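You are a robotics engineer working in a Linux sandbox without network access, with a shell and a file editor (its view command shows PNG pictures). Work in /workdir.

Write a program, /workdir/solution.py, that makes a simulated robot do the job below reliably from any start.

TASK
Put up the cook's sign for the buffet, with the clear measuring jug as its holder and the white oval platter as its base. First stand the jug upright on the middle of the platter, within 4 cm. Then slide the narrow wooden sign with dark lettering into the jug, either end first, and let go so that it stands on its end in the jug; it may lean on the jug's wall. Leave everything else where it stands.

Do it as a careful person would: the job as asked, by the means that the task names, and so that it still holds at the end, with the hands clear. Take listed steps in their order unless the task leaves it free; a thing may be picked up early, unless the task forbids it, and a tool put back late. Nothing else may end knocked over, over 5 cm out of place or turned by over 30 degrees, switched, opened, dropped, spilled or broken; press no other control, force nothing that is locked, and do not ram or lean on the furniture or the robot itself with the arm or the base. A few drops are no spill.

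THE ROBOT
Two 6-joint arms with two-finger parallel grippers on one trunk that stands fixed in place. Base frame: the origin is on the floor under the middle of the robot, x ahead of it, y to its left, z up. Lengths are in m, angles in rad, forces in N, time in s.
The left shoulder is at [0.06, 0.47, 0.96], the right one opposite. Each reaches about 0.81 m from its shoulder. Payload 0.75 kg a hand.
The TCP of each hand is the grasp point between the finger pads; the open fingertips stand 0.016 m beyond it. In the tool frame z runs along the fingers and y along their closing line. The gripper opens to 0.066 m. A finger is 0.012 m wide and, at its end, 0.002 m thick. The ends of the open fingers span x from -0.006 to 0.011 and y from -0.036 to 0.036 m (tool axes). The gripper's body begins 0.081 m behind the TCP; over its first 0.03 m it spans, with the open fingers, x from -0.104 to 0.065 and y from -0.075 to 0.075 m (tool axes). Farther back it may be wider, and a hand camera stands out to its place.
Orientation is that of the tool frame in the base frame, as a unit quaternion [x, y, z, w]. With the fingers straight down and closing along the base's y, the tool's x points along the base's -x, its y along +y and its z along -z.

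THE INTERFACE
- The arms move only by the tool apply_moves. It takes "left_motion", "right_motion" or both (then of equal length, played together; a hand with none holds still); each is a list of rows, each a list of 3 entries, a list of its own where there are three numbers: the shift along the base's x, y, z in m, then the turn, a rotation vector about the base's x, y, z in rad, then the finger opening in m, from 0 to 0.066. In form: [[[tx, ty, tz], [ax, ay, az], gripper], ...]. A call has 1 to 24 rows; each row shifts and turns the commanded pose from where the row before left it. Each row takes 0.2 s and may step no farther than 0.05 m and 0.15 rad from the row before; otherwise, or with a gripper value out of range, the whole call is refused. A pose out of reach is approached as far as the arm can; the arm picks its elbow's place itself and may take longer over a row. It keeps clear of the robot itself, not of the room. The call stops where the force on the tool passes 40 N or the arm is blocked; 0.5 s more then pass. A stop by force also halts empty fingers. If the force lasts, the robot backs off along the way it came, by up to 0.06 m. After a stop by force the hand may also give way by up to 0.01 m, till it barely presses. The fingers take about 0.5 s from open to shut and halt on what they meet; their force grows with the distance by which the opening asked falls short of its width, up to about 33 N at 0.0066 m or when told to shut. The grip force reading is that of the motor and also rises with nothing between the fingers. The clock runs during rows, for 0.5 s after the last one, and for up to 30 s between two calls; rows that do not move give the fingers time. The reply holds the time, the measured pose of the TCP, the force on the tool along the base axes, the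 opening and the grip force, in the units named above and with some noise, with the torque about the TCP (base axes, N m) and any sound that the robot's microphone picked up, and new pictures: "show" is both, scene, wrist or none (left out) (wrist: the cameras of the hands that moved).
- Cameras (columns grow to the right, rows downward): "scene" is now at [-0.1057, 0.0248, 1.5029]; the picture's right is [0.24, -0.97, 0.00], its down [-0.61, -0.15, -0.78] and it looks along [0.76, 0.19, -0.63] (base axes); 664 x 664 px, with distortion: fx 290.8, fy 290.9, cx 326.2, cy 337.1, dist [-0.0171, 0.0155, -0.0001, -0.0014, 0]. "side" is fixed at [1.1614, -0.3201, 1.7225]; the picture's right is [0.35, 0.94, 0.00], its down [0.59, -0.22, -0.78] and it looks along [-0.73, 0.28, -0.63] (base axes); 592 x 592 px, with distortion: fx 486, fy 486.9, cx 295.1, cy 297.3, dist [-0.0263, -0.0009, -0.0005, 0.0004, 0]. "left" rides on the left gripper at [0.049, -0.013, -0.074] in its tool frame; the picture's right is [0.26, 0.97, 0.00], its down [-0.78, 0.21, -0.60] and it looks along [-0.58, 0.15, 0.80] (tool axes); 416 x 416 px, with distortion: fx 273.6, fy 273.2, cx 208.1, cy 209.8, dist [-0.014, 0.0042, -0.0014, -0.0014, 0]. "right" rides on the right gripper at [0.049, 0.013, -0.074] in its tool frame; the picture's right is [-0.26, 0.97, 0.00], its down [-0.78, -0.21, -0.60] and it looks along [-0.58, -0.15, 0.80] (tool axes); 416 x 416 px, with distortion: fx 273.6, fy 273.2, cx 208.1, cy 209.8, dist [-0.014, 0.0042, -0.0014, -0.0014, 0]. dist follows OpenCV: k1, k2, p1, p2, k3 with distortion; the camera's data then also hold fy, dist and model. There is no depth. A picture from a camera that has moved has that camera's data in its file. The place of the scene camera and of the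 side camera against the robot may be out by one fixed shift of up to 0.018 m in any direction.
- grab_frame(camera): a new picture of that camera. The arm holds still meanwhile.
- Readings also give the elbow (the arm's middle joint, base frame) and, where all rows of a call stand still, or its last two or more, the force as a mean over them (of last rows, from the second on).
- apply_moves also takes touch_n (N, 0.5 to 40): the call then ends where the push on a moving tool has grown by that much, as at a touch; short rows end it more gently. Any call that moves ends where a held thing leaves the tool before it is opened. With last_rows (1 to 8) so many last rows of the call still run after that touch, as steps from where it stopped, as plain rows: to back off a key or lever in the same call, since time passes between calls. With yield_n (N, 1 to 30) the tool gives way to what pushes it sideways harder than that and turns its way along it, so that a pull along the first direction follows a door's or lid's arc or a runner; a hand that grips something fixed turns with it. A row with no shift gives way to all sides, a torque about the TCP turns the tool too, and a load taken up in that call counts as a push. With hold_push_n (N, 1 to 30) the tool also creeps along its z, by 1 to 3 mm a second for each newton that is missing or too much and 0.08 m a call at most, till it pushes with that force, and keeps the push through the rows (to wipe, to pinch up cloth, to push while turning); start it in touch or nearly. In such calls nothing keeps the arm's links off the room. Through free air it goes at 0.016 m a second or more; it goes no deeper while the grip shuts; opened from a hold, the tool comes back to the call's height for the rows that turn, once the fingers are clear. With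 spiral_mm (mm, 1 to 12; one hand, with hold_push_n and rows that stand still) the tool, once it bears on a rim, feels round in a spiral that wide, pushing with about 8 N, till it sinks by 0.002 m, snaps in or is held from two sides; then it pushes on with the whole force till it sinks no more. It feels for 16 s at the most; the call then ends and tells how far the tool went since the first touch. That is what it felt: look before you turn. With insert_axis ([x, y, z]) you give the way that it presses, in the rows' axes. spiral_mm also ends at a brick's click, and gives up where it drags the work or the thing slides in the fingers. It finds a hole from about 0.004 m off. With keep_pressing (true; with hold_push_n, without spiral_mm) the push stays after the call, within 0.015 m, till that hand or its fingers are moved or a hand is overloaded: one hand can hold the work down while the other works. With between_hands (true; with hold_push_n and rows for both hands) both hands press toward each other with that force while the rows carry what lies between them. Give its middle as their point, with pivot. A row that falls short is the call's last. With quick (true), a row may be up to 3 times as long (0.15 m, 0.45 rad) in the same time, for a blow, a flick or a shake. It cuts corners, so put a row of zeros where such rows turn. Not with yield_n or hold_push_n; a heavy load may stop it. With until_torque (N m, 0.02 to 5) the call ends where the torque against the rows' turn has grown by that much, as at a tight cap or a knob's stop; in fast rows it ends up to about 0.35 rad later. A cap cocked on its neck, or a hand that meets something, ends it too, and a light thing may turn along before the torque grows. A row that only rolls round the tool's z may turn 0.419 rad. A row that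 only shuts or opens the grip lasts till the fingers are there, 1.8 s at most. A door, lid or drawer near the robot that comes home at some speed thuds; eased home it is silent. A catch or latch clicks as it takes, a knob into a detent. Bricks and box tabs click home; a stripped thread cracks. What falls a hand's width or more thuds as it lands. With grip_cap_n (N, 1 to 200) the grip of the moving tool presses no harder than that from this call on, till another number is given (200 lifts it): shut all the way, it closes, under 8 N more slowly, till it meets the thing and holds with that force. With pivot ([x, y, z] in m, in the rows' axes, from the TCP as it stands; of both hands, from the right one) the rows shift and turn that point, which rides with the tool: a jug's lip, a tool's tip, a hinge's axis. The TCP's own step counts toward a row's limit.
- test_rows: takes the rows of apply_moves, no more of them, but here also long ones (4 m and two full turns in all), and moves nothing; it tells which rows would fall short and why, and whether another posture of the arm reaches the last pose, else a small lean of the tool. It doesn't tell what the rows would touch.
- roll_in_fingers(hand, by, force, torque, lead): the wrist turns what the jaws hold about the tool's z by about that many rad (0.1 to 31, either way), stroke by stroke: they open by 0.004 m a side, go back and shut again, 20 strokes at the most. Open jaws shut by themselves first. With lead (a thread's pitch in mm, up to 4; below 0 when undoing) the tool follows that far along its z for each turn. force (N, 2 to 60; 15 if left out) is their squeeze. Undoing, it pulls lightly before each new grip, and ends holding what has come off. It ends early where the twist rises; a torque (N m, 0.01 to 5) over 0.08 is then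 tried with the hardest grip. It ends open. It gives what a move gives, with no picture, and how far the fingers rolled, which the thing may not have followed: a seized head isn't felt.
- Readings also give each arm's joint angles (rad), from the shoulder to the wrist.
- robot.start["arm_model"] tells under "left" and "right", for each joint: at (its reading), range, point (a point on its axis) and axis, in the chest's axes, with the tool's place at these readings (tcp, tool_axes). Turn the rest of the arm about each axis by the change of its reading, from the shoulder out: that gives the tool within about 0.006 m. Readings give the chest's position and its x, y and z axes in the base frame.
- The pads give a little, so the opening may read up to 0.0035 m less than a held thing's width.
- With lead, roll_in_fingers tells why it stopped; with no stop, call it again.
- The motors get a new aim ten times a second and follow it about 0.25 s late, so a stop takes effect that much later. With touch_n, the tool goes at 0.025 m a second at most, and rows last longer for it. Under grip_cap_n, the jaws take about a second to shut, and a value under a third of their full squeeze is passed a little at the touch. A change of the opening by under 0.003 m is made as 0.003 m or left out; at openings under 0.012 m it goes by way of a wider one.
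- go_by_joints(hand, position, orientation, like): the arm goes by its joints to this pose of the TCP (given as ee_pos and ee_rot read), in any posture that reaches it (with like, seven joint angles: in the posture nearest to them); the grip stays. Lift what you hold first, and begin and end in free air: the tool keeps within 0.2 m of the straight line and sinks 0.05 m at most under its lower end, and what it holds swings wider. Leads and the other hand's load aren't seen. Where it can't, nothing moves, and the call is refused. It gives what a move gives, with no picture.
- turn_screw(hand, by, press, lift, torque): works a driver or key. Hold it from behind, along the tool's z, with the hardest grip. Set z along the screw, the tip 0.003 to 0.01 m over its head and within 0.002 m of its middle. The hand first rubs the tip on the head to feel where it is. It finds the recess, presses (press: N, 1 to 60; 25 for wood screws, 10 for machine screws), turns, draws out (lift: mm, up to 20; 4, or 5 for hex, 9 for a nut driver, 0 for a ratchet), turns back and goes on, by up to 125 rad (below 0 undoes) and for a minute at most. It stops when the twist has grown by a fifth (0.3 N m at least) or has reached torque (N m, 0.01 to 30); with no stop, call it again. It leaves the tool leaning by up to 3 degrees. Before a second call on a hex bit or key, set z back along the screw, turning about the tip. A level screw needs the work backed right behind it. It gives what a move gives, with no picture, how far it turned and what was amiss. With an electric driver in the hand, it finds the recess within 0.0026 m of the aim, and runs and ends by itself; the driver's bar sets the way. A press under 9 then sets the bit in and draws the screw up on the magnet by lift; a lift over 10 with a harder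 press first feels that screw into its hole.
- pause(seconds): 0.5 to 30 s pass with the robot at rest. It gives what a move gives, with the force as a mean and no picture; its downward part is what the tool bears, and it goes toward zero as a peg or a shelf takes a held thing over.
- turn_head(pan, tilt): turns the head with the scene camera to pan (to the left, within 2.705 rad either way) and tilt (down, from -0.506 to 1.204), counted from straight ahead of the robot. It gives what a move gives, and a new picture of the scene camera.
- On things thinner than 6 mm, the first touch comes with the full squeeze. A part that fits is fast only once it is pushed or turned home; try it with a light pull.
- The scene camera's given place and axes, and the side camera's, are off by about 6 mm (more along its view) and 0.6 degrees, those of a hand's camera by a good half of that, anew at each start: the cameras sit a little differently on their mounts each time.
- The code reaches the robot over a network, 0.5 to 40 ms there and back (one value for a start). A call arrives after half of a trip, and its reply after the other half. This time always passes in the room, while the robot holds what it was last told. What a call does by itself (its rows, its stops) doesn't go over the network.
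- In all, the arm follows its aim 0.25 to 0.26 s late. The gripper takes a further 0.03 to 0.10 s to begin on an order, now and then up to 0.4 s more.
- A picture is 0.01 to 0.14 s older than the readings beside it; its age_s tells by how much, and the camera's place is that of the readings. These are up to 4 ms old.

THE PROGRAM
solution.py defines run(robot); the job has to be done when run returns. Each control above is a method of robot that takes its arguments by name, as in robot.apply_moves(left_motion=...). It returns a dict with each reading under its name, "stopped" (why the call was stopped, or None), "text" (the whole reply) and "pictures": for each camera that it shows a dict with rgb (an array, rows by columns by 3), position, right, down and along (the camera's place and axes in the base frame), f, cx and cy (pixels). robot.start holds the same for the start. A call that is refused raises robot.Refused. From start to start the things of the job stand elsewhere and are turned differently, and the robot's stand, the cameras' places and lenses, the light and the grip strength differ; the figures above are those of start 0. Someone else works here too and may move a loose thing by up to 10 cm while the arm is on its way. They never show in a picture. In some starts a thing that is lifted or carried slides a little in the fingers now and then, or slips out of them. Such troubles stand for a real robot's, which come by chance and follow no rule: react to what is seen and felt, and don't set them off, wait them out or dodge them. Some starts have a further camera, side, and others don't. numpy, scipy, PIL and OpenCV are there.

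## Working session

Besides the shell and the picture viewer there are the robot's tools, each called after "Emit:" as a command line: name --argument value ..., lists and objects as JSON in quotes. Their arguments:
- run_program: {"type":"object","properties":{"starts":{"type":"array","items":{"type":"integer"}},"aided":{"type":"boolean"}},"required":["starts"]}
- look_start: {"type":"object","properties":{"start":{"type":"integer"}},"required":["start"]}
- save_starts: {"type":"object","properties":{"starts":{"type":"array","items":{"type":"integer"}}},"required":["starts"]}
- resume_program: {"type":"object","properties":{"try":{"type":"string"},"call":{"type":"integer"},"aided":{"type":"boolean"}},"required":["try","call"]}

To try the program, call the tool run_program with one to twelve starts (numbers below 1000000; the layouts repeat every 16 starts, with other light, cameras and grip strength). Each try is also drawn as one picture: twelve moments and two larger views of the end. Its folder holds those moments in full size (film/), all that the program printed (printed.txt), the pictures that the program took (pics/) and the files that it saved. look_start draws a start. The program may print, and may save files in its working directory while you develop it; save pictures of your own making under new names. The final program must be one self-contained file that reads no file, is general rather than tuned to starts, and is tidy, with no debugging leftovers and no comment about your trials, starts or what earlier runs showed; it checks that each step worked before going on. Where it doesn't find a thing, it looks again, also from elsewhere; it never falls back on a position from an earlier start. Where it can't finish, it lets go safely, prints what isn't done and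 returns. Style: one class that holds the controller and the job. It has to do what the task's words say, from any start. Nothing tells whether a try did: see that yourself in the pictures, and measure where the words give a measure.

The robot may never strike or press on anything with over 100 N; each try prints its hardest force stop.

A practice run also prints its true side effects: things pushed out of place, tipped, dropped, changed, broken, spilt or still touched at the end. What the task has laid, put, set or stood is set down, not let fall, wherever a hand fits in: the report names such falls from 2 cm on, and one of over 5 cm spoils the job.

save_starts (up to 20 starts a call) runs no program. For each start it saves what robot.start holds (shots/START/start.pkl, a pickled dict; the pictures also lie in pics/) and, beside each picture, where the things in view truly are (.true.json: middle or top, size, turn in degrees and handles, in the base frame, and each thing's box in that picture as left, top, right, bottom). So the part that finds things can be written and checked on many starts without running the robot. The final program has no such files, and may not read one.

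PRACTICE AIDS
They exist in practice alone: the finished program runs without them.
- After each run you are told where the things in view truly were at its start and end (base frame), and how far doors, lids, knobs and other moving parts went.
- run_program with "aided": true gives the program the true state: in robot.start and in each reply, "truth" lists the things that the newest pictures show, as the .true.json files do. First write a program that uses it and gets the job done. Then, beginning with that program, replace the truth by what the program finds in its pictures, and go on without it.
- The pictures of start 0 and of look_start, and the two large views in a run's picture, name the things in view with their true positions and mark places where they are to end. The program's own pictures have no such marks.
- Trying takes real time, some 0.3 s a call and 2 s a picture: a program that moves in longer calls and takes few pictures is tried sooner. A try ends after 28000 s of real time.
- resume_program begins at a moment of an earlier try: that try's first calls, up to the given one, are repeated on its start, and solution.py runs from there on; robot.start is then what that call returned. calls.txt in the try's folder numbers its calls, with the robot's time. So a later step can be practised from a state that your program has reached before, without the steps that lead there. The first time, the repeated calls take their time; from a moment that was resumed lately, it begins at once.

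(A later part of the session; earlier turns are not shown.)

```bash
cd /workdir/dev; cat p2_find.py
```

```text
    # ---------------------------------------------------------------- finding the things

    def find_platter(self, views):
        """The smooth white oval that these views show, or None."""
        step = 0.004
        points = grid(*AREA, step, COUNTER + PLATTER_RIM - 0.002)
        votes = np.zeros(points.shape[:2], np.float32)
        for view in views:
            tone = self.flatten(view, blur(view.tone, 0.5), points, step, -9.0)
            rough = morph(tone.mean(axis=2), cv2.MORPH_GRADIENT, 3)
            pale = (tone.min(axis=2) > -0.45) & (np.ptp(tone, axis=2) < 0.15)
            pale |= self.sample(view, view.rgb, points).min(axis=2) > 225
            if pale.sum() > 500:
                white = np.clip(1.5 - rough / max(0.3 * np.percentile(rough[pale], 75), 0.035), 0, 1) * pale
                votes += (2 * white - 1) * self.sample(view, view.clear * (1 - view.olive), points)
        votes = np.clip(votes, -1, 1)
        around, best = grid_around(np.zeros(3), 52.5 * step, step) + step / 2, None
        for yaw in np.arange(0, np.pi, np.pi / 36):
            radius = np.linalg.norm((around @ turn(yaw * UP))[..., :2] / (PLATTER_AXES - 0.005), axis=2)
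            inside, edge, beyond = radius < 1, (radius > 0.85) & (radius < 1), (radius >= 1) & (radius < 1.17)
            kernel = (inside / inside.sum() + edge / edge.sum() - 2 * beyond / beyond.sum()) / 4
            score = cv2.filter2D(votes, -1, kernel.astype(np.float32), borderType=cv2.BORDER_CONSTANT)
            score, at = peaks(score, points, 1, 0)[0]
            if best is None or score > best.score:
                best = Thing(at=np.array([at[0], at[1], COUNTER + PLATTER_WELL]), yaw=yaw, score=score)
        return best if best.score > 0.4 else None

    def guess_jugs(self, view):
        """Likely places of the jug in one far view: where the counter looks dimmed and greenish."""
        red, green, blue = view.tone.transpose(2, 0, 1)
        bright = morph(green, cv2.MORPH_DILATE, 3)
        shade = 0.5 * np.clip(bright, -0.35, 0.1) + 0.5 * np.clip(green, -0.5, 0.1)
        shade -= 1.5 * np.clip(green - 0.7 * red - 0.3 * blue, -0.05, 0.05)
        plain = ((bright > -0.5) & (np.ptp(view.tone, axis=2) < 0.25)).astype(np.float32)
        points = grid(*AREA, 0.008)
        away = heading(azimuth(points - view.p))
        across = np.cross(UP, away)

        def mean(image, sideways, heights=np.linspace(0, 0.09, 7), nearer=0.0):
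            spots = (points + s * (JUG_FOOT + JUG_TAPER * z) * across + z * UP - nearer * away
                     for s, z in product(sideways, heights))
            return np.mean([self.sample(view, image, spot, -0.4) for spot in spots], axis=0)

        inner, outer, middle = np.array([0.3, 0.6, 0.85]), np.array([1.2, 1.45, 1.7]), np.linspace(-0.7, 0.7, 6)
        left, right = (mean(shade, side * outer) - mean(shade, side * inner) for side in (1, -1))
        front = mean(shade, middle, (0, 0.01), 0.07) - mean(shade, middle, (0, 0.01, 0.02), 0.03)
        score = np.minimum(left, right) + (left + right) / 4 + 0.4 * np.clip(front, 0, 0.2) + mean(plain, middle) - 1
        return [at for _, at in peaks(score, points, 4, 0.1)]

    def glass_edges(self, view, others, near):
        """Edges that the view shows in front of the counter and the other views don't."""
        step = max(0.0012, 0.8 * (view.p[2] - COUNTER) / view.lens[0, 0])
        points = grid_around(self.meet(view.p, near + 0.1 * UP - view.p), 0.36, step)

        def flat(source):
            usable = self.sample(source, source.clear * (1 - source.olive), points) > 0.99
            return blur(self.flatten(source, source.tone @ np.float32([1.5, -0.8, 0.3]), points, step), 1.3), usable

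        own, own_usable = flat(view)
        total, weights = np.zeros(own.shape + (2,), np.float32), np.zeros_like(own)
        for other in others:
            behind, usable = flat(other)
            usable = morph(usable & own_usable, cv2.MORPH_ERODE, 7)
            slope = np.dstack(np.gradient(own - behind))
            power = (slope ** 2).sum(axis=2)
            noise = blur(np.minimum(power, 0.02 ** 2), 6, usable) + 0.001 ** 2
            weight = usable * 1e-6 / noise
            total += slope * (weight / np.sqrt(power + 2 * noise))[..., None]
            weights += weight
        return Thing(view=view, slope=total / (weights[..., None] + 1e-6), corner=points[0, 0], step=step)

    def darkening(self, edges, points, directions):
        """How clearly the view gets darker at these points of the jug, going in these directions."""
        cells = (self.meet(edges.view.p, points - edges.view.p) - edges.corner) / edges.step
        return -(lookup(edges.slope, cells[..., 1], cells[..., 0]) * directions[..., :2]).sum(axis=-1)

    def outline_score(self, edges, feet):
        """How well rim, sides and foot of a jug at each of these places lie on the edges."""
        out = heading(np.linspace(0, 2 * np.pi, 60, endpoint=False))
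        feet = feet.reshape(-1, 1, 3)
        camera = edges.view.p - feet
        cone = JUG_FOOT + JUG_TAPER * camera[..., 2]
        outer_face = (camera * out).sum(axis=-1) - cone
        rim = self.darkening(edges, feet + JUG_RIM * out + JUG_HEIGHT * UP, -out) * np.tanh(-outer_face / 0.015)
        foot = self.darkening(edges, feet + JUG_FOOT * out, -out) * (outer_face > 0)
        score = rim.sum(axis=1) + 0.5 * foot.sum(axis=1)
        grazing = cone / np.maximum(apart(camera, 0), cone)
        heights = np.linspace(0.01, 0.13, 12)[:, None]
        for side in (1, -1):
            normal = heading(azimuth(camera) + side * np.arccos(grazing))
            wall = feet + (JUG_FOOT + JUG_TAPER * heights + 0.0005) * normal + heights * UP
            score += self.darkening(edges, wall, -normal).sum(axis=1) * np.sqrt(1 - grazing[:, 0] ** 2)
        return score / 80

    def handle_score(self, edges, foot, yaws):
        """How well the handle and the spout, turned to each of these angles, lie on the edges."""
        out = heading(yaws)[:, None]
        across = np.cross(UP, out)
        bar = np.array([(0.066, 0.128), (0.074, 0.128), (0.082, 0.126), (0.089, 0.122), (0.094, 0.115)]
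                       + [(0.097, z) for z in np.linspace(0.105, 0.045, 7)])
        line = foot + bar[:, :1] * out + bar[:, 1:] * UP
        along = np.gradient(line, axis=1)
        thick = np.cross(along / np.linalg.norm(along, axis=-1, keepdims=True), across)
        normal = np.cross(along, line - edges.view.p)
        half = sum(size * np.tanh(8 * (normal * axis).sum(axis=-1) / np.linalg.norm(normal, axis=-1))[..., None] * axis
                   for size, axis in ((0.009, across), (0.004, thick)))
        normal = heading(azimuth(normal))
        handle = self.darkening(edges, line + half, -normal) + self.darkening(edges, line - half, normal)
        return handle.mean(axis=1) / 2

    def find_jug(self, view, others, near, half=0.13):
        """The upright jug within half of near as this view shows it, or None."""
        edges = self.glass_edges(view, others, near)
        at, score = near, 0.0
        for size, step in ((half, 0.002), (0.004, 0.0005)):
            feet = grid_around(self.resting(at), size, step).reshape(-1, 3)
            score, at = peaks(self.outline_score(edges, feet), feet, 1, 0)[0]
        return Thing(at=at, score=score, turns=self.handle_score(edges, at, np.radians(np.arange(0, 360, 3))))

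    def resting(self, point):
        """The spot of the counter or the platter under this point."""
        on_platter = self.platter is not None and self.platter_radius(point) < 0.8
        return np.array([point[0], point[1], COUNTER + PLATTER_WELL * on_platter])

    def platter_radius(self, points):
        """0 at the platter's middle and 1 at its edge."""
        local = (points - self.platter.at) @ turn(self.platter.yaw * UP)
        return np.linalg.norm(local[..., :2] / PLATTER_AXES, axis=-1)

    def sign_cover(self, view, at, axes, pixels, softness):
        """How far a sign at this pose covers each of the pixels, from 0 to 1."""
        corners = self.project(view, at + (CORNERS * (SIGN_HALF - 0.001)) @ axes.T)
        hull = corners[cv2.convexHull(corners.astype(np.float32), returnPoints=False).ravel()]
        sides = np.roll(hull, -1, axis=0) - hull
        normals = sides[:, ::-1] * (1, -1) / (np.linalg.norm(sides, axis=1, keepdims=True) + 1e-9)
        outside = (pixels @ normals.T - (hull * normals).sum(axis=1)).max(axis=1)
        return 0.5 - 0.5 * np.tanh((outside + 0.4) / softness)

    def fit_sign(self, views, at, axes, leeway):
        """Shift and turn the sign, in its own axes and by about leeway, onto what the views show."""
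        change, leeway = np.zeros(6), np.array(leeway)

        def pose(values):
            return at + axes @ (values * leeway)[:3], axes @ turn((values * leeway)[3:])

        for coarseness in (0.012, 0.004, 0.001):
            patches = []
            for view in views:
                centre, now = pose(change)
                scale = view.lens[0, 0] / np.linalg.norm(centre - view.p)
                rows, columns = np.nonzero(view.clear)
                pixels = np.column_stack([columns, rows])
                margin = (0.012 + 2 * coarseness) * scale
                pixels = pixels[self.sign_cover(view, centre, now, pixels, margin) > 0.1]
                pixels = pixels[::len(pixels) // 1500 + 1]
                if len(pixels) > 50:
                    softness = max(1.0, coarseness * scale)
                    patches.append((view, pixels, softness, blur(view.olive, 0.8 * softness, view.clear)[tuple(pixels.T[::-1])]))

            def misfit(values):
                parts = [(self.sign_cover(view, *pose(values), pixels, softness) - olive) * 25 / np.sqrt(len(pixels))
                         for view, pixels, softness, olive in patches]
                return np.concatenate(parts + [2 * values])

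            change = least_squares(misfit, change + 1e-3, max_nfev=20).x
        overlaps = []
        for view, pixels, _, olive in patches:
            cover = self.sign_cover(view, *pose(change), pixels, 1.0)
            if cover.sum() > 30:
                overlaps.append(np.minimum(cover, olive).sum() / np.maximum(cover, olive).sum())
        return Thing(at=pose(change)[0], R=pose(change)[1], score=min(overlaps, default=0.0), overlaps=overlaps)

    def find_sign(self, views):
        """The sign, on its edge or on its face, as all these views show it, or None."""
        fits = []
        for view in views:
            _, labels, stats, _ = cv2.connectedComponentsWithStats(view.olive.astype(np.uint8))
            for label in np.argsort(-stats[1:, cv2.CC_STAT_AREA])[:40] + 1:
                pixels = np.argwhere(labels == label)[::2, ::-1]
                spots = self.meet(view.p, self.rays(view, pixels) @ view.R.T, COUNTER + 0.025)
                centre = spots.mean(axis=0)
                if len(spots) < 40 or not (AREA[0] < centre[0] < AREA[1] and AREA[2] < centre[1] < AREA[3]):
                    continue
                spread, directions = np.linalg.eigh(np.cov(spots[:, :2].T))
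                if not (0.02 ** 2 < spread[1] < 0.08 ** 2 and spread[0] > 0.003 ** 2):
                    continue
                along = turn(azimuth(directions[:, 1]) * UP)
                for axes, half, leeway in ((along, SIGN_HALF[2], (0.1, 0.1, 0.003, 0.02, 0.03, 1.0)),
                                           (along @ turn([np.pi / 2, 0, 0]), SIGN_HALF[1], (0.1, 0.003, 0.1, 0.03, 1.0, 0.04))):
                    fits.append(self.fit_sign(views, self.resting(centre) + half * UP, axes, leeway))
        best = max(fits, key=lambda fit: fit.score, default=None)
        return best if best is not None and best.score > 0.6 else None
```

```bash
cd /workdir/dev; cat p3_arm.py
```

```text
    # ---------------------------------------------------------------- arms

    def model_arm(self, hand):
        start = self.robot.start
        model, picture = start["arm_model"][hand], start["pictures"][hand]
        points, at = np.array(model["point"]) + start["chest position"], model["at"]
        upper, fore = points[3] - points[1], points[5] - points[3]
        rise, forward = np.arctan2(upper[2], upper[0]), np.arctan2(fore[2], fore[0])
        p, R = self.read_pose(hand)
        axes = Rotation.from_matrix(np.column_stack([picture["right"], picture["down"], picture["along"]])).as_matrix()
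        return Thing(shoulder=points[1], upper=np.linalg.norm(upper), fore=np.linalg.norm(fore),
                     palm=np.linalg.norm(np.array(model["tcp"]) - model["point"][5]),
                     rise=rise + at[1], straight=at[3] - rise + forward, sense=np.sign(model["axis"][0][2]),
                     limits=np.delete(model["range"], 2, axis=0), camera=(R.T @ (picture["position"] - p), R.T @ axes),
                     offsets=np.zeros(6), shift=np.zeros(3), mount=np.zeros(6), views=[],
                     home=np.delete(at, 2), aim=np.delete(at, 2), opening=OPEN, load=None)

    @staticmethod
    def inverse(arm, p, R):
        """The six joint angles for a tool pose, with the elbow up and the wrist bent down."""
        wrist = p - arm.palm * R[:, 2] - arm.shoulder
        span = np.linalg.norm(wrist)
        cosine = np.clip((span ** 2 - arm.upper ** 2 - arm.fore ** 2) / (2 * arm.upper * arm.fore), -1, 1)
        bend, yaw = np.arccos(cosine), azimuth(wrist)
        rise = np.arcsin(wrist[2] / span) + np.arctan2(arm.fore * np.sin(bend), arm.upper + arm.fore * cosine)
        local = Rotation.from_euler("ZY", [yaw, bend - rise]).as_matrix().T @ R[:, ::-1] * (1, 1, -1)
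        twist, roll = np.arctan2(local[1, 0], -local[2, 0]), np.arctan2(local[0, 1], local[0, 2])
        return np.array([arm.sense * yaw, arm.rise - rise, arm.straight + bend,
                         arm.sense * twist, np.arccos(np.clip(local[0, 0], -1, 1)), arm.sense * roll])

    @staticmethod
    def forward(arm, q):
        upper = Rotation.from_euler("ZY", [arm.sense * q[0], q[1] - arm.rise]).as_matrix()
        fore = upper @ turn([0, q[2] - arm.straight, 0])
        tool = fore @ Rotation.from_euler("XYX", q[3:] * (arm.sense, 1, arm.sense)).as_matrix()
        p = arm.shoulder + arm.upper * upper[:, 0] + arm.fore * fore[:, 0] + arm.palm * tool[:, 0]
        return p, (tool * (1, 1, -1))[:, ::-1]

    def read_pose(self, hand):
        return np.array(self.now[hand + "_ee_pos"]), Rotation.from_quat(self.now[hand + "_ee_rot"]).as_matrix()

    def angles(self, hand):
        return self.inverse(self.arms[hand], *self.read_pose(hand))

    def joints(self, hand, p, R):
        """What the joints read when the tool truly is at this pose."""
        arm = self.arms[hand]
        return self.inverse(arm, p - arm.shift, R) - arm.offsets

    def tool_at(self, hand, q):
        """Where the tool truly is when the joints read q."""
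        arm = self.arms[hand]
        p, R = self.forward(arm, q + arm.offsets)
        return p + arm.shift, R

    def pose(self, hand):
        return self.tool_at(hand, self.angles(hand))

    def bearing(self, hand, point):
        return azimuth(point - self.arms[hand].shoulder)

    def strain(self, hand, poses):
        """How awkward the worst of these successive poses is; infinite if the arm can't go through them."""
        arm, worst, before = self.arms[hand], 0.0, None
        for pose in poses:
            q = self.joints(hand, *pose)
            room = np.minimum(q - arm.limits[:, 0], arm.limits[:, 1] - q).min()
            bend = q[2] + min(arm.offsets[2], 0) - arm.straight
            if room < 0.12 or bend < 0.4 or q[4] < 0.25 or (before is not None and np.abs(q - before).max() > 1.8):
                return np.inf
            worst = max(worst, 3 * max(0, 0.75 - bend) + 2 * max(0, 0.55 - q[4]) + 3 * max(0, 0.4 - room))
            before = q
        return worst

    @staticmethod
    def hand_points(p, R, opening):
        """Points on the fingers, and points on the rest of the hand."""
        fingers = [(x * (0.009 + 0.29 * back), y * (opening / 2 + thick * (0.01 + 0.45 * back)), -back)
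                   for back in (-0.016, 0, 0.02, 0.05) for y in (-1, 1) for x, thick in ((-1, 0), (1, 0), (0, 1))]
        body = list(product((-0.025, 0.025), (-0.075, -0.04, 0, 0.04, 0.075), (-0.081,)))
        body += product((0.04, 0.065), (-0.022, 0.022), (-0.065, -0.09))
        body += product((-0.06, -0.104), (-0.022, 0.022), (-0.09, -0.135))
        body += product((-0.035, 0.035), (-0.035, 0.035), (-0.14, -0.21))
        return p + np.array(fingers) @ R.T, p + np.array(body) @ R.T

    @staticmethod
    def sign_points(at, axes):
        return at + (np.array(list(product(np.linspace(-1, 1, 7), (-1, 1), (-1, 1)))) * SIGN_HALF) @ axes.T

    def gap(self, points, ignore=()):
        """The least room between these points and the counter, the platter, the jug and the sign."""
        def box(at, axes, half):
            beyond = np.abs((points - at) @ axes) - half
            return np.linalg.norm(np.maximum(beyond, 0), axis=1) + np.minimum(beyond.max(axis=1), 0)

        gaps = {"counter": points[:, 2] - COUNTER}
        if self.platter:
            radius = np.maximum(self.platter_radius(points), 1e-3)
            height = np.interp(radius, (0.6, 0.97), (PLATTER_WELL, PLATTER_RIM))
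            gaps["platter"] = np.maximum(apart(points, self.platter.at) * (1 - 1 / radius), gaps["counter"] - height)
        if self.jug:
            foot, axes = self.jug.at, turn(self.jug.yaw * UP)
            z = points[:, 2] - foot[2]
            gaps["wall"] = np.maximum(apart(points, foot) - JUG_FOOT - JUG_TAPER * np.minimum(z, JUG_HEIGHT), z - JUG_HEIGHT)
            gaps["handle"] = box(foot + axes @ (0.08, 0, 0.085), axes, (JUG_HANDLE - 0.08, 0.01, 0.052))
            gaps["spout"] = box(foot + axes @ (-0.06, 0, JUG_HEIGHT - 0.015), axes, (JUG_SPOUT - 0.06, 0.016, 0.015))
        if self.sign:
            gaps["sign"] = box(self.sign.at, self.sign.R, SIGN_HALF)
        return min(gap.min() for name, gap in gaps.items() if name not in ignore)

    def hand_gap(self, pose, opening=OPEN, ignore=()):
        return self.gap(np.vstack(self.hand_points(*pose, opening)), ignore)

    def check(self, hand, reply):
        """Take in the reply to a move, and make sure that nothing stopped the hand or fell out of it."""
        arm, self.now = self.arms[hand], reply
        if reply["stopped"]:
            arm.aim = self.angles(hand)
        if arm.load and reply[hand + "_opening"] < arm.load.least_opening:
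            name, arm.load = arm.load.name, None
            raise RuntimeError(f"the {name} slipped out of the {hand} hand")
        if reply["stopped"]:
            raise RuntimeError(reply["stopped"])

    def command(self, hand, rows, **options):
        for first in range(0, len(rows), 24):
            motion = [[shift.tolist(), spin.tolist(), float(self.arms[hand].opening)] for shift, spin in rows[first:first + 24]]
            self.check(hand, self.robot.apply_moves(**{hand + "_motion": motion}, **options))

    def aim_at(self, hand, before, q):
        """The pose to command so that the joints, for all their friction, go from before to q."""
        arm, step = self.arms[hand], q - before
        wanted, lag = np.where(step > 0, LAG_RISING, LAG_FALLING), arm.aim - before
        wanted[1] *= apart(self.forward(arm, q)[0], arm.shoulder)
        arm.aim = q + lag + np.clip(wanted - lag, np.minimum(6 * step, 0), np.maximum(6 * step, 0))
        return self.forward(arm, arm.aim)

    def glide(self, hand, poses, pace=0.02):
        """Go through the poses on straight lines, pace metres a row."""
        arm, q, (p, R), rows = self.arms[hand], self.angles(hand), self.pose(hand), []
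        path = []
        for next_p, next_R in poses:
            spin = turn_vector(next_R @ R.T)
            count = int(max(np.linalg.norm(next_p - p) / pace, np.linalg.norm(spin) / 0.09)) + 1
            path += [(p + share * (next_p - p), turn(share * spin) @ R) for share in np.linspace(0, 1, count + 1)[1:]]
            p, R = next_p, next_R
        aimed = self.forward(arm, arm.aim)
        for pose in path:
            before, q, last = q, self.joints(hand, *pose), aimed
            aimed = self.aim_at(hand, before, q)
            shift, spin = aimed[0] - last[0], turn_vector(aimed[1] @ last[1].T)
            count = int(max(np.linalg.norm(shift) / 0.045, np.linalg.norm(spin) / 0.14)) + 1
            rows += [(shift / count, spin / count)] * count
        self.command(hand, rows)
        if np.linalg.norm(self.pose(hand)[0] - p) > 0.03:
            arm.aim = self.angles(hand)
            raise RuntimeError(f"the {hand} arm fell short")

    def reach(self, hand, poses, pace, within=0.003):
        """Glide through the poses, and make up for what is still missing at the last one."""
        for _ in range(4):
            self.glide(hand, poses, pace)
            poses, (p, R) = poses[-1:], self.pose(hand)
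            if np.linalg.norm(poses[0][0] - p) < within and np.linalg.norm(turn_vector(poses[0][1] @ R.T)) < 0.025:
                return

    def set_fingers(self, hand, opening):
        self.arms[hand].opening = opening
        self.command(hand, [STILL] * 4)
        return self.now[hand + "_opening"]

    def set_down(self, hand):
        """Lower the hand until what it holds bears on something."""
        arm = self.arms[hand]
        for _ in range(2):
            before, height = self.angles(hand), self.pose(hand)[0][2]
            self.command(hand, [STILL] * 10, hold_push_n=3, insert_axis=[0, 0, -1])
            arm.aim = arm.aim + self.angles(hand) - before
            if height - self.pose(hand)[0][2] < 0.022:
                return

    def sweep(self, hand, first, last):
        """Poses on the way from one set of joint angles to another."""
        count = int(np.abs(last - first).max() / 0.08) + 2
        return [self.tool_at(hand, q) for q in np.linspace(first, last, count)[1:]]

    def travel(self, hand, last):
        """Take the empty hand to these joint angles, over the things if they are in the way."""
        first, lift = self.angles(hand), np.array([0, -0.35, 0, 0, 0, 0])
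        routes = ([first, last], [first, last + lift, last], [first, first + lift, last],
                  [first, first + lift, last + lift, last])
        wanted = min([0.04] + [self.hand_gap(self.tool_at(hand, q)) - 0.002 for q in (first, last)])

        def room(route):
            return min([wanted] + [self.hand_gap(pose) for leg in zip(route, route[1:]) for pose in self.sweep(hand, *leg)])

        route = max(routes, key=room)
        for a, b in zip(route, route[1:]):
            for q in np.linspace(a, b, int(np.abs(b - a).max() / 1.6) + 2)[1:]:
                p, R = self.aim_at(hand, self.angles(hand), q)
                self.check(hand, self.robot.go_by_joints(
                    hand=hand, position=p.tolist(), orientation=Rotation.from_matrix(R).as_quat().tolist(),
                    like=np.insert(q, 2, 0).tolist()))

    def parked(self, hand):
        return np.abs(self.angles(hand) - self.arms[hand].home).max() < 0.15

    def park(self, hand):
        if not self.parked(hand):
            self.travel(hand, self.arms[hand].home)

    def roll_side(self, hand):
        """To which side of its arm a hand with the camera on top can point without rolling all the way round."""
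        roll = self.angles(hand)[5]
        return self.arms[hand].sense * (np.sign(roll) if abs(roll) > 0.3 else -1)
```

```bash
cd /workdir/dev; cat p4_job.py; cat devtail.py
```

```text
    # ---------------------------------------------------------------- the jug

    def lookouts(self, hand, target):
        """Poses from which the hand's camera sees the target from above, clear of the fingers."""
        (offset, axes), side = self.arms[hand].camera, self.roll_side(hand)

        def lookout(aside, tilt):
            R = leaning(self.bearing(hand, target) + side * aside, tilt)
            return target - R @ (axes @ (0, -0.072, 0.24) + offset), R

        for aside, least in ((0.25, 0.5), (0.6, 0.5), (0.95, 0.5), (0.4, 1.0), (-0.3, 0.5), (-0.7, 0.5)):
            cost, tilt = min((self.strain(hand, [lookout(aside, tilt)]) + 6 * tilt, tilt) for tilt in np.arange(least, 1.5, 0.05))
            if cost < np.inf:
                yield lookout(aside, tilt)

    def survey_jug(self, hand, near):
        """Look down on this place until two pictures agree on the jug. Returns it and the pictures."""
        views = []
        for pose in self.lookouts(hand, near + 0.125 * UP):
            self.travel(hand, self.joints(hand, *pose))
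            view = self.hand_view(hand)
            if view.ties is None:
                continue
            views.append(view)
            if len(views) < 2:
                continue
            finds = [self.find_jug(v, [o for o in views if o is not v] + [self.map], near) for v in views]
            newest = finds[-1]
            same = [f for f in finds if f.score > 0.2 and apart(f.at, newest.at) < 0.008]
            if newest.score > 0.2 and len(same) >= 2:
                turns = np.mean([f.turns for f in same], axis=0)
                yaw = np.radians(3 * turns.argmax())
                return Thing(at=np.mean([f.at for f in same], axis=0), yaw=yaw, turns=turns), views
        return None, views

    def nearer_hand(self, point):
        """The left hand does all it can reach, since it serves the platter."""
        left, right = (apart(point, self.arms[hand].shoulder) for hand in ("left", "right"))
        return "left" if left < max(right, 0.66) else "right"

    def locate_jug(self, scene, expected):
        for near in expected + self.guess_jugs(scene):
            hand = self.nearer_hand(near)
            self.park("left" if hand == "right" else "right")
            jug, views = self.survey_jug(hand, self.resting(near))
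            if jug:
                return jug, views
        raise RuntimeError("the jug was not found")

    @staticmethod
    def pinch(foot, direction, side, tilt):
        """The pose that pinches the jug's wall on that side, with the fingers leaning along the rim."""
        out, ahead = heading(direction + side * np.pi / 2), heading(direction)
        p = foot + (JUG_RIM - 0.004) * out + (0.004 + 0.011 * tilt) * ahead + (JUG_HEIGHT - 0.044 + 0.037 * tilt) * UP
        return p, leaning(direction, tilt)

    def way_to_rim(self, foot, direction, side, tilt):
        """Poses to look from, to pause at with the fingertips just over the rim, and to pinch in."""
        (p, R), ahead = self.pinch(foot, direction, side, tilt), heading(direction)
        above = p + (0.075 - 0.042 * tilt) * UP - 0.024 * ahead
        return [(above + 0.03 * UP - 0.04 * ahead, R), (above, R), (p, R)]

    def plan_landing(self, hand, goal, side, tilt):
        """(strain, direction) of the best way to hold the jug when it is set down at goal."""
        def strain(direction):
            p, R = self.pinch(goal, direction, side, tilt)
            return self.strain(hand, [(p + 0.02 * UP, R)] + self.way_to_rim(goal, direction, side, tilt)[1:])

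        directions = self.bearing(hand, goal) + side * np.array([0.4, 0.55, 0.25, 0.7, 0.85])
        return min(((strain(direction), direction) for direction in directions), key=lambda choice: choice[0])

    def plan_jug_move(self, hand, goal):
        """The steepest easy grip on the rim, clear of handle and spout, that takes the jug to goal; or None."""
        jug, plans = self.jug, []
        for side, tilt in product((1, -1), np.radians([20, 25, 30, 35, 40, 45, 50, 56, 62])):
            landing = self.plan_landing(hand, goal, side, tilt)[0]
            for aside in np.arange(0.2, 1.35, 0.1):
                direction = self.bearing(hand, jug.at) + side * aside
                askew = np.arcsin(abs(np.sin(direction - jug.yaw)))
                if askew > 0.75 or landing == np.inf:
                    continue
                way = self.way_to_rim(jug.at, direction, side, tilt)
                cost = max(landing, self.strain(hand, way + [(way[-1][0] + 0.02 * UP, way[-1][1])]))
                cost += 4 * tilt ** 2 + 6 * max(0, askew - 0.3) ** 2 + 0.05 * (side != self.roll_side(hand))
                if cost < np.inf and self.hand_gap(way[-1], ignore=["wall"]) > 0.005:
                    plans.append(Thing(cost=cost, hand=hand, goal=goal, direction=direction, side=side, tilt=tilt))
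        return min(plans, key=lambda plan: plan.cost, default=None)

    def relay_spot(self, hand):
        """A free spot of the counter where this hand can put the jug and the left hand can easily get it."""
        step = 0.01
        points = grid(*AREA, step)
        tone = self.flatten(self.map, self.map.tone, points, step, -9.0)
        stone = morph((tone.min(axis=2) > -0.45) & (np.ptp(tone, axis=2) < 0.3), cv2.MORPH_CLOSE, 3)
        room = cv2.distanceTransform(np.pad(stone.astype(np.uint8), 1), cv2.DIST_L2, 5)[1:-1, 1:-1] * step
        from_platter = apart(points, self.platter.at) * (1 - 1 / np.maximum(self.platter_radius(points), 1e-3))
        cost = np.maximum(apart(points, self.arms["left"].shoulder), 0.57) + 0.1 * apart(points, self.jug.at)
        cost += 1.5 * np.maximum(0, apart(points, self.arms[hand].shoulder) - 0.6)
        cost += 10 * np.maximum(0, 0.08 - room) + 10 * np.maximum(0, 0.07 - from_platter)
        if self.sign:
            from_sign = apart(points[:, :, None], self.sign_points(self.sign.at, self.sign.R)).min(axis=2)
            cost += 5 * np.maximum(0, 0.085 - from_sign) + 0.5 * np.maximum(0, JUG_HANDLE + 0.015 - from_sign)
        return peaks(-cost, points, 1, 0)[0][1]

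    def jug_goal(self):
        """The middle of the platter, or a little short of it where the arm is at full stretch."""
        at = self.platter.at
        short = np.clip(apart(at, self.arms["left"].shoulder) - 0.63, 0, 0.015)
        return at - short * heading(self.bearing("left", at))

    def choose_jug_move(self):
        """Straight to the platter if a firm grip does it, else first to where the left hand gets such a grip."""
        direct = self.plan_jug_move("left", self.jug_goal())
        if direct and direct.cost < 2.0:
            return direct
        relays = []
        for hand in self.arms:
            spot, shoulder = self.relay_spot(hand), self.arms["left"].shoulder
            if apart(spot, shoulder) < apart(self.jug.at, shoulder) - 0.025:
                relays.append(self.plan_jug_move(hand, spot))
        plan = min(filter(None, relays), key=lambda relay: relay.cost, default=direct)
        if plan is None:
            raise RuntimeError("neither hand can move the jug")
        return plan

    def take_jug(self, plan, views):
        hand, grip = plan.hand, (plan.direction, plan.side, plan.tilt)
        self.travel(hand, self.joints(hand, *self.way_to_rim(self.jug.at, *grip)[0]))
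        for stage in (0, 1):
            if stage:
                self.reach(hand, [self.way_to_rim(self.jug.at, *grip)[stage]], 0.015, 0.004)
            seen = self.find_jug(self.hand_view(hand), views + [self.map], self.jug.at)
            if seen.score < 0.12 or apart(seen.at, self.jug.at) > 0.01:
                self.expected = [seen.at, self.jug.at]
                raise RuntimeError("the jug is no longer where it was")
        self.reach(hand, [self.pinch(self.jug.at, *grip)], 0.012)
        if not 0.0015 < self.set_fingers(hand, 0.0) < 0.025:
            raise RuntimeError("the fingers did not get the jug's rim")
        self.arms[hand].load = Thing(name="jug", least_opening=0.001)

    def jug_height(self, spot, clearance):
        """The lowest height at which the jug's foot passes over this spot with that clearance."""
        around = grid_around(spot, 0.12, 0.01).reshape(-1, 3)
        radius = self.platter_radius(around)
        around[:, 2] = COUNTER + np.interp(radius, (0.6, 0.97, 1.0, 1.01), (PLATTER_WELL, PLATTER_RIM, PLATTER_RIM, 0))
        if self.sign:
            around = np.vstack([around, self.sign_points(self.sign.at, self.sign.R)])
        return (around[:, 2] - np.maximum(0, apart(around, spot) - JUG_FOOT - 0.02)).max() + clearance

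    def carry_jug(self, plan, foot, direction, goal):
        """Take the held jug from over foot to over goal, no higher than it has to be."""
        strain, last = self.plan_landing(plan.hand, goal, plan.side, plan.tilt)
        if strain == np.inf:
            raise RuntimeError("the jug's place is out of reach")
        clearance = np.interp(plan.tilt, np.radians([35, 50]), (0.018, 0.008))
        poses = []
        for share in np.linspace(0, 1, int(apart(foot, goal) / 0.018) + 2):
            spot = foot + share * (goal - foot)
            spot[2] = self.jug_height(spot, clearance)
            poses.append(self.pinch(spot, direction + share * (last - direction), plan.side, plan.tilt))
        self.glide(plan.hand, poses[:1], 0.008)
        self.glide(plan.hand, poses[1:], 0.025)
        return last

    def move_jug(self, views):
        plan = self.choose_jug_move()
        hand, goal, direction = plan.hand, plan.goal, plan.direction
        self.park("left" if hand == "right" else "right")
        self.take_jug(plan, views)
        foot = self.jug.at
        self.expected = [foot, goal]
        for _ in range(3):
            direction, foot = self.carry_jug(plan, foot, direction, goal), goal
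            if self.platter_radius(plan.goal) > 1:
                break
            self.platter = self.find_platter([self.scene_view(), self.hand_view(hand)]) or self.platter
            if apart(foot, self.jug_goal()) < 0.015:
                break
            goal = self.jug_goal()
        self.jug = Thing(at=foot, yaw=self.jug.yaw + direction - plan.direction)
        self.expected = [foot]
        way = self.way_to_rim(foot, direction, plan.side, plan.tilt)
        self.reach(hand, [(way[-1][0] + 0.01 * UP, way[-1][1])], 0.008, 0.005)
        self.set_down(hand)
        self.arms[hand].load = None
        self.set_fingers(hand, 0.045)
        self.glide(hand, way[1::-1], 0.015)
        self.set_fingers(hand, OPEN)

    # ---------------------------------------------------------------- the sign

    def sign_grip(self, sign, end, tilt):
        """The pose, and the width between the fingers, for taking the sign by that end from above."""
        along = sign.R[:, 0] * -end
        upright = 1 + np.abs(sign.R[2, 1:]).argmax()
        top = sign.R[:, upright] * np.sign(sign.R[2, upright])
        frame = np.column_stack([-along, np.cross(along, top), top])
        p = sign.at - (SIGN_HALF[0] - 0.016) * along + 0.004 * top
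        return (p, frame @ leaning(0.0, -tilt)), 2 * SIGN_HALF[3 - upright]

    def way_to_sign(self, sign, end, tilt):
        (p, R), _ = self.sign_grip(sign, end, tilt)
        return [(p - 0.1 * R[:, 2] + 0.04 * UP, R), (p - 0.06 * R[:, 2], R), (p, R)]

    def plan_sign_grip(self):
        plans = []
        for end, tilt in product((1, -1), np.radians([25, 35, 45])):
            way, width = self.way_to_sign(self.sign, end, tilt), self.sign_grip(self.sign, end, tilt)[1]
            lifted = (way[-1][0] + 0.12 * UP, way[-1][1])
            cost = self.strain("left", way + [lifted]) + 2 * abs(tilt - np.radians(35))
            for opening in np.arange(OPEN, width + 0.015, -0.007):
                room = min(self.hand_gap(pose, opening, ["sign", "counter"]) for pose in way + [lifted])
                if room > 0 and cost < np.inf:
                    tight = 60 * max(0, 0.012 - min(room, (opening - width) / 2))
                    plans.append(Thing(cost=cost + tight, end=end, tilt=tilt, opening=opening))
        if not plans:
            raise RuntimeError("the sign lies where the hand can't take it")
        return min(plans, key=lambda plan: plan.cost)

    def take_sign(self, scene):
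        hand, views = "left", [scene]
        plan = self.plan_sign_grip()
        self.set_fingers(hand, OPEN)
        for stage in (0, 1):
            pose = self.way_to_sign(self.sign, plan.end, plan.tilt)[stage]
            if stage == 0:
                self.travel(hand, self.joints(hand, *pose))
            else:
                self.reach(hand, [pose], 0.02, 0.005)
            views.append(self.hand_view(hand))
            seen = self.find_sign(views)
            if seen is None or apart(seen.at, self.sign.at) > 0.025:
                raise RuntimeError("the sign is no longer where it was")
            self.sign = seen
            plan = self.plan_sign_grip()
        _, near, grip = self.way_to_sign(self.sign, plan.end, plan.tilt)
        width = self.sign_grip(self.sign, plan.end, plan.tilt)[1]
        self.arms[hand].opening = plan.opening
        near = ((near[0] + 2 * grip[0]) / 3 + 0.02 * UP, grip[1])
        self.reach(hand, [near], 0.015)
        self.reach(hand, [grip], 0.01)
        if abs(self.set_fingers(hand, 0.0) - width + 0.001) > 0.005:
            raise RuntimeError("the fingers did not get the sign")
        p, R = self.pose(hand)
        axes = grip[1].T @ self.sign.R * (-plan.end, -plan.end, 1)
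        self.arms[hand].load = Thing(name="sign", least_opening=width - 0.008, at=R.T @ (self.sign.at - p) * (1, 0, 1), R=axes)
        self.sign = None
        return grip

    def held_sign(self, pose):
        load = self.arms["left"].load
        return pose[0] + pose[1] @ load.at, pose[1] @ load.R

    def way_into_jug(self, direction, lean):
        """Tool poses that bring the sign's foot beside the jug, over its mouth, half way in and near its floor."""
        load = self.arms["left"].load
        along = load.R[:, 0]
        foot, tilt = load.at + SIGN_HALF[0] * along, np.arctan2(-along[0], along[2])
        back = -heading(self.bearing("left", self.jug.at))
        stations = ((0.11, JUG_HEIGHT + 0.035, lean), (0, JUG_HEIGHT + 0.025, lean), (0, 0.085, lean / 2),
                    (0, JUG_FLOOR + 0.01, 0))
        poses = []
        for distance, height, slant in stations:
            R = leaning(direction, tilt + slant)
            poses.append((self.jug.at + distance * back + height * UP - R @ foot, R))
        return poses

    def plan_insertion(self, start):
        """The easiest way into the jug for the held sign, with the swing that leads there from start."""
        plans, first = [], self.joints("left", *start)
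        for aside, lean in product((-0.55, -0.35, 0.25, 0.4, 0.55, 0.7), (0.0, 0.12, 0.24, 0.36, 0.48)):
            direction = self.bearing("left", self.jug.at) + aside
            way = self.way_into_jug(direction, lean)
            cost = self.strain("left", way) + lean
            if cost < np.inf:
                last = self.joints("left", *way[0])
                plans.append(Thing(cost=cost + 0.3 * np.abs(last - first).max(), direction=direction, lean=lean, last=last))
        for plan in sorted(plans, key=lambda plan: plan.cost):
            plan.swing = self.sweep("left", first, plan.last)
            if all(min(self.hand_gap(pose, 0.02), self.gap(self.sign_points(*self.held_sign(pose)))) > 0.02 for pose in plan.swing):
                return plan
        raise RuntimeError("there is no way into the jug")

    def check_held_sign(self, views):
        """Measure how the sign sits in the fingers now."""
        load, (p, R) = self.arms["left"].load, self.pose("left")
        closing = np.abs(load.R[1]) > 0.7
        leeway = np.append(np.where(closing, 0.002, 0.02), np.where(closing, 0.3, 0.01))
        seen = self.fit_sign(views, *self.held_sign((p, R)), leeway)
        if seen.score > 0.5:
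            load.at, load.R = R.T @ (seen.at - p), R.T @ seen.R
        return seen

    def put_sign_in(self, grip, views):
        hand = "left"
        lifted = (grip[0] + 0.12 * UP, grip[1])
        plan = self.plan_insertion(lifted)
        self.glide(hand, [lifted], 0.015)
        self.glide(hand, plan.swing)
        scene, view = self.scene_view(), self.hand_view(hand)
        self.check_held_sign([scene, view])
        seen = self.find_jug(scene, [self.map], self.jug.at)
        _, over, inside, low = self.way_into_jug(plan.direction, plan.lean)
        self.reach(hand, [over], 0.02, 0.005)
        self.check_held_sign([self.scene_view(), self.hand_view(hand)])
        _, over, inside, low = self.way_into_jug(plan.direction, plan.lean)
        self.reach(hand, [over, inside, low], 0.012, 0.005)
        self.set_down(hand)
        width = self.now[hand + "_opening"]
        self.arms[hand].load = None
        self.set_fingers(hand, min(width + 0.025, OPEN))
        p, R = self.pose(hand)
        self.glide(hand, [(p - 0.07 * R[:, 2], R)], 0.012)
        self.set_fingers(hand, OPEN)
        self.sign = Thing(at=self.jug.at + (JUG_FLOOR + SIGN_HALF[0]) * UP, R=turn(plan.direction * UP) @ turn([0, np.pi / 2, 0]))

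    # ---------------------------------------------------------------- the job

    def __init__(self, robot):
        self.robot, self.now = robot, robot.start
        self.arms = {hand: self.model_arm(hand) for hand in ("left", "right")}
        self.platter = self.jug = self.sign = None
        self.expected, self.anchors = [], []
        self.map = self.new_view(robot.start["pictures"]["scene"])
        for hand in self.arms:
            self.hand_view(hand, robot.start["pictures"][hand])

    def step(self):
        scene = self.scene_view()
        self.platter = self.find_platter([scene]) or self.platter
        self.sign = self.find_sign([scene]) or self.sign
        self.jug, views = self.locate_jug(scene, self.expected)
        self.expected = [self.jug.at]
        self.platter = self.find_platter([self.map if len(self.anchors) < 5 else scene] + views) or self.platter
        if apart(self.jug.at, self.platter.at) > 0.027:
            self.move_jug(views)
            return False
        self.put_sign_in(self.take_sign(scene), views)
        self.park("left")
        return True

    def run(self):
        for _ in range(7):
            try:
                if self.step():
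                    break
            except RuntimeError as trouble:
                print("Trouble:", trouble)
                if "not found" in str(trouble):
                    return
                for hand, arm in self.arms.items():
                    if arm.load:
                        return
                    if not self.parked(hand):
                        self.set_fingers(hand, OPEN)
                        p, R = self.pose(hand)
                        self.glide(hand, [(p + 0.05 * UP - 0.04 * heading(self.bearing(hand, p)), R)])
                        self.park(hand)


def run(robot):
    SignJob(robot).run()


# ======== development wrapper
import pickle, time, traceback
np.set_printoptions(precision=3, suppress=True, linewidth=200)
import builtins
LINES = []
def print(*a, file=None):
    t = ' '.join(map(str, a)); LINES.append(t)
    if not t.startswith(('  .', 'VIEW', 'JUG', 'TRUE', 'PLA', 'SIGN', 'HELD', '     in', 'NOTE')): builtins.print(t[:160])
class Spy:
    def __init__(s, robot):
        s.r = robot; s.start = robot.start; s.Refused = robot.Refused; s.log = [('start', {}, robot.start)]; s.truth = {}; s.note(robot.start); s.n = 0
    def note(s, r):
        for o in r.get('truth') or []: s.truth[o['name']] = o
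    def __getattr__(s, name):
        def call(**kw):
            r = getattr(s.r, name)(**kw); s.log.append((name, kw, r)); s.n += 1
            if r.get('pictures'): s.note(r)
            h = kw.get('hand') or ('left' if 'left_motion' in kw else 'right' if 'right_motion' in kw else None)
            if h and 'time' in r:
                extra = {k: v for k, v in kw.items() if k not in ('hand', 'left_motion', 'right_motion', 'position', 'orientation', 'like')}
                print(f"  . {s.n} {name[:5]} {h} t={r['time']} p={r[h+'_ee_pos']} F={r[h+'_contact_force']} o={r[h+'_opening']} q={np.round(r[h+'_joint angles'],2).tolist()} {extra or ''} {r['stopped'] or ''}".replace(', ', ','))
                for k in r:
                    if k not in s.start and k not in ('pictures',) and 'mean force' not in k and 'joints allow' not in k: print('  . key', k, r[k])
            return r
        return call
def mm(v): return (np.asarray(v) * 1000).round(1)
class Dev(SignJob):
    def tj(s):
        j = s.robot.truth.get('measuring jug')
        if not j: return None
        y = np.radians(j['yaw']); return np.array(j['centre']) - 0.015 * heading(y), y, j['tilt']
    def vi(s, v): return getattr(v, 'n', 0)
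    def new_view(s, pic):
        v = super().new_view(pic); v.n = s.robot.n; return v
    def hand_view(s, hand, picture=None):
        pr = s.camera_at(hand, s.angles(hand)); v = super().hand_view(hand, picture); a = s.arms[hand]
        p, R = s.pose(hand); r = s.read_pose(hand)
        print(f"VIEW {v.n} {hand} ok={v.ties is not None} shift={mm(p - r[0])} skew={np.degrees(turn_vector(R @ r[1].T)).round(1)} surprise={mm(v.p - pr[0])} {np.degrees(np.linalg.norm(turn_vector(v.R @ pr[1].T))):.1f}")
        s.robot.log.append(('view', {'hand': hand, 'n': v.n}, dict(p=v.p, R=v.R, ok=v.ties is not None, q=s.now[hand + '_joint angles'], read=r, map=(s.map.p, s.map.R))))
        return v
    def find_jug(s, view, others, near, *a, **k):
        f = super().find_jug(view, others, near, *a, **k); t = s.tj()
        err = f" err={mm(f.at - t[0])[:2]} yawerr={(3 * f.turns.argmax() - np.degrees(t[1]) + 180) % 360 - 180:.0f} tilt={t[2]}" if t else ''
        print(f"JUG view {view.n} at={f.at} score={f.score:.2f} handle={f.turns.max():.2f}@{3 * f.turns.argmax()}{err}")
        s.robot.log.append(('find_jug', {}, dict(view=view.n, others=[o.n for o in others], near=near, at=f.at, truth=t, platter=s.platter)))
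        return f
    def find_platter(s, views):
        f = super().find_platter(views); t = s.robot.truth.get('serving platter')
        print('PLATTER', [v.n for v in views], f and f"at={f.at} yaw={np.degrees(f.yaw):.0f} score={f.score:.2f}", f and t and f"err={mm(f.at - t['centre'])[:2]}")
        return f
    def report_sign(s, tag, views, f):
        t = s.robot.truth.get('wooden sign')
        print(tag, [v.n for v in views], f and f"at={f.at} d={f.R[:, 0]} up={f.R[2]} ov={np.round(f.overlaps, 2)}", f and t and f"err={mm(f.at - t['centre'])} yaw={t['yaw']} tilt={t['tilt']}")
    def find_sign(s, views, *a, **k):
        f = super().find_sign(views, *a, **k); s.report_sign('SIGN', views, f); return f
    def check_held_sign(s, views):
        l = s.arms['left'].load; b = l.at.copy(), l.R[:, 0].copy(); nom = s.held_sign(s.pose('left'))
        f = super().check_held_sign(views); s.report_sign('HELD', views, f); t = s.robot.truth.get('wooden sign')
        print('     in hand', mm(b[0]), '->', mm(l.at), 'angle', np.degrees([np.arctan2(-b[1][0], b[1][2]), np.arctan2(-l.R[0, 0], l.R[2, 0])]).round(1), t and f"nominal err={mm(nom[0] - t['centre'])}")
        return f
    def plan_jug_move(s, hand, goal):
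        p = super().plan_jug_move(hand, goal)
        print('PLAN jug', hand, goal, p and f"cost={p.cost:.2f} tilt={np.degrees(p.tilt):.0f} aside={p.direction - s.bearing(hand, s.jug.at):.2f} side={p.side} askew={np.degrees(np.arcsin(abs(np.sin(p.direction - s.jug.yaw)))):.0f}"); return p
    def plan_sign_grip(s, *a, **k):
        p = super().plan_sign_grip(*a, **k); print(f"PLAN grip cost={p.cost:.2f} end={p.end} tilt={np.degrees(p.tilt):.0f} open={p.opening:.3f}"); return p
    def plan_insertion(s, *a, **k):
        p = super().plan_insertion(*a, **k); print(f"PLAN insert cost={p.cost:.2f} aside={p.direction - s.bearing('left', s.jug.at):.2f} lean={p.lean}"); return p
    def survey_jug(s, hand, near):
        if not getattr(s, 'collected', False):
            s.collected = True
            for h in ('left', 'right'):
                if h != hand and apart(near, s.arms[h].shoulder) > 0.76: continue
                for pose in s.lookouts(h, near + 0.125 * UP):
                    s.travel(h, s.joints(h, *pose)); s.hand_view(h)
                s.park(h)
        jug, views = super().survey_jug(hand, near)
        if jug: jug.yaw = s.tj()[1]
        return jug, views
    def glide(s, hand, poses, *a, **k):
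        super().glide(hand, poses, *a, **k); p, R = s.pose(hand); print(f"  . miss {mm(p - poses[-1][0])} {np.degrees(np.linalg.norm(turn_vector(R @ poses[-1][1].T))):.1f}")
    def carry_jug(s, *a):
        r = super().carry_jug(*a); s.true_now('carried'); return r
    def choose_jug_move(s):
        p = super().choose_jug_move(); print('CHOSE', p.hand, p.goal, f"{np.degrees(p.tilt):.0f}"); return p
    def true_now(s, tag):
        if s.robot.start.get('truth'):
            print('TRUE', tag, s.robot.n, s.now['left_opening'], s.now['right_opening'], *[f"{o['name'][-4:]} {o['centre']} yaw={o['yaw']} tilt={o['tilt']} z={o['foot_top_z'][0]}" for o in s.now.get('truth', []) if o['name'] in ('measuring jug', 'wooden sign')])
    def set_fingers(s, hand, opening):
        s.true_now('before fingers'); w = super().set_fingers(hand, opening); s.true_now(f'fingers {opening:.3f}->{w}'); return w
    def set_down(s, hand, *a, **k):
        s.true_now('before set_down'); return super().set_down(hand, *a, **k)
def run(robot):
    spy = Spy(robot); t = time.process_time()
    try: Dev(spy).run()
    except Exception: traceback.print_exc(file=__import__('sys').stdout); raise
    finally:
        print('cpu', time.process_time() - t); pickle.dump(spy.log, open('log.pkl', 'wb')); open('full.txt', 'w').write('\n'.join(LINES) + '\n')
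```

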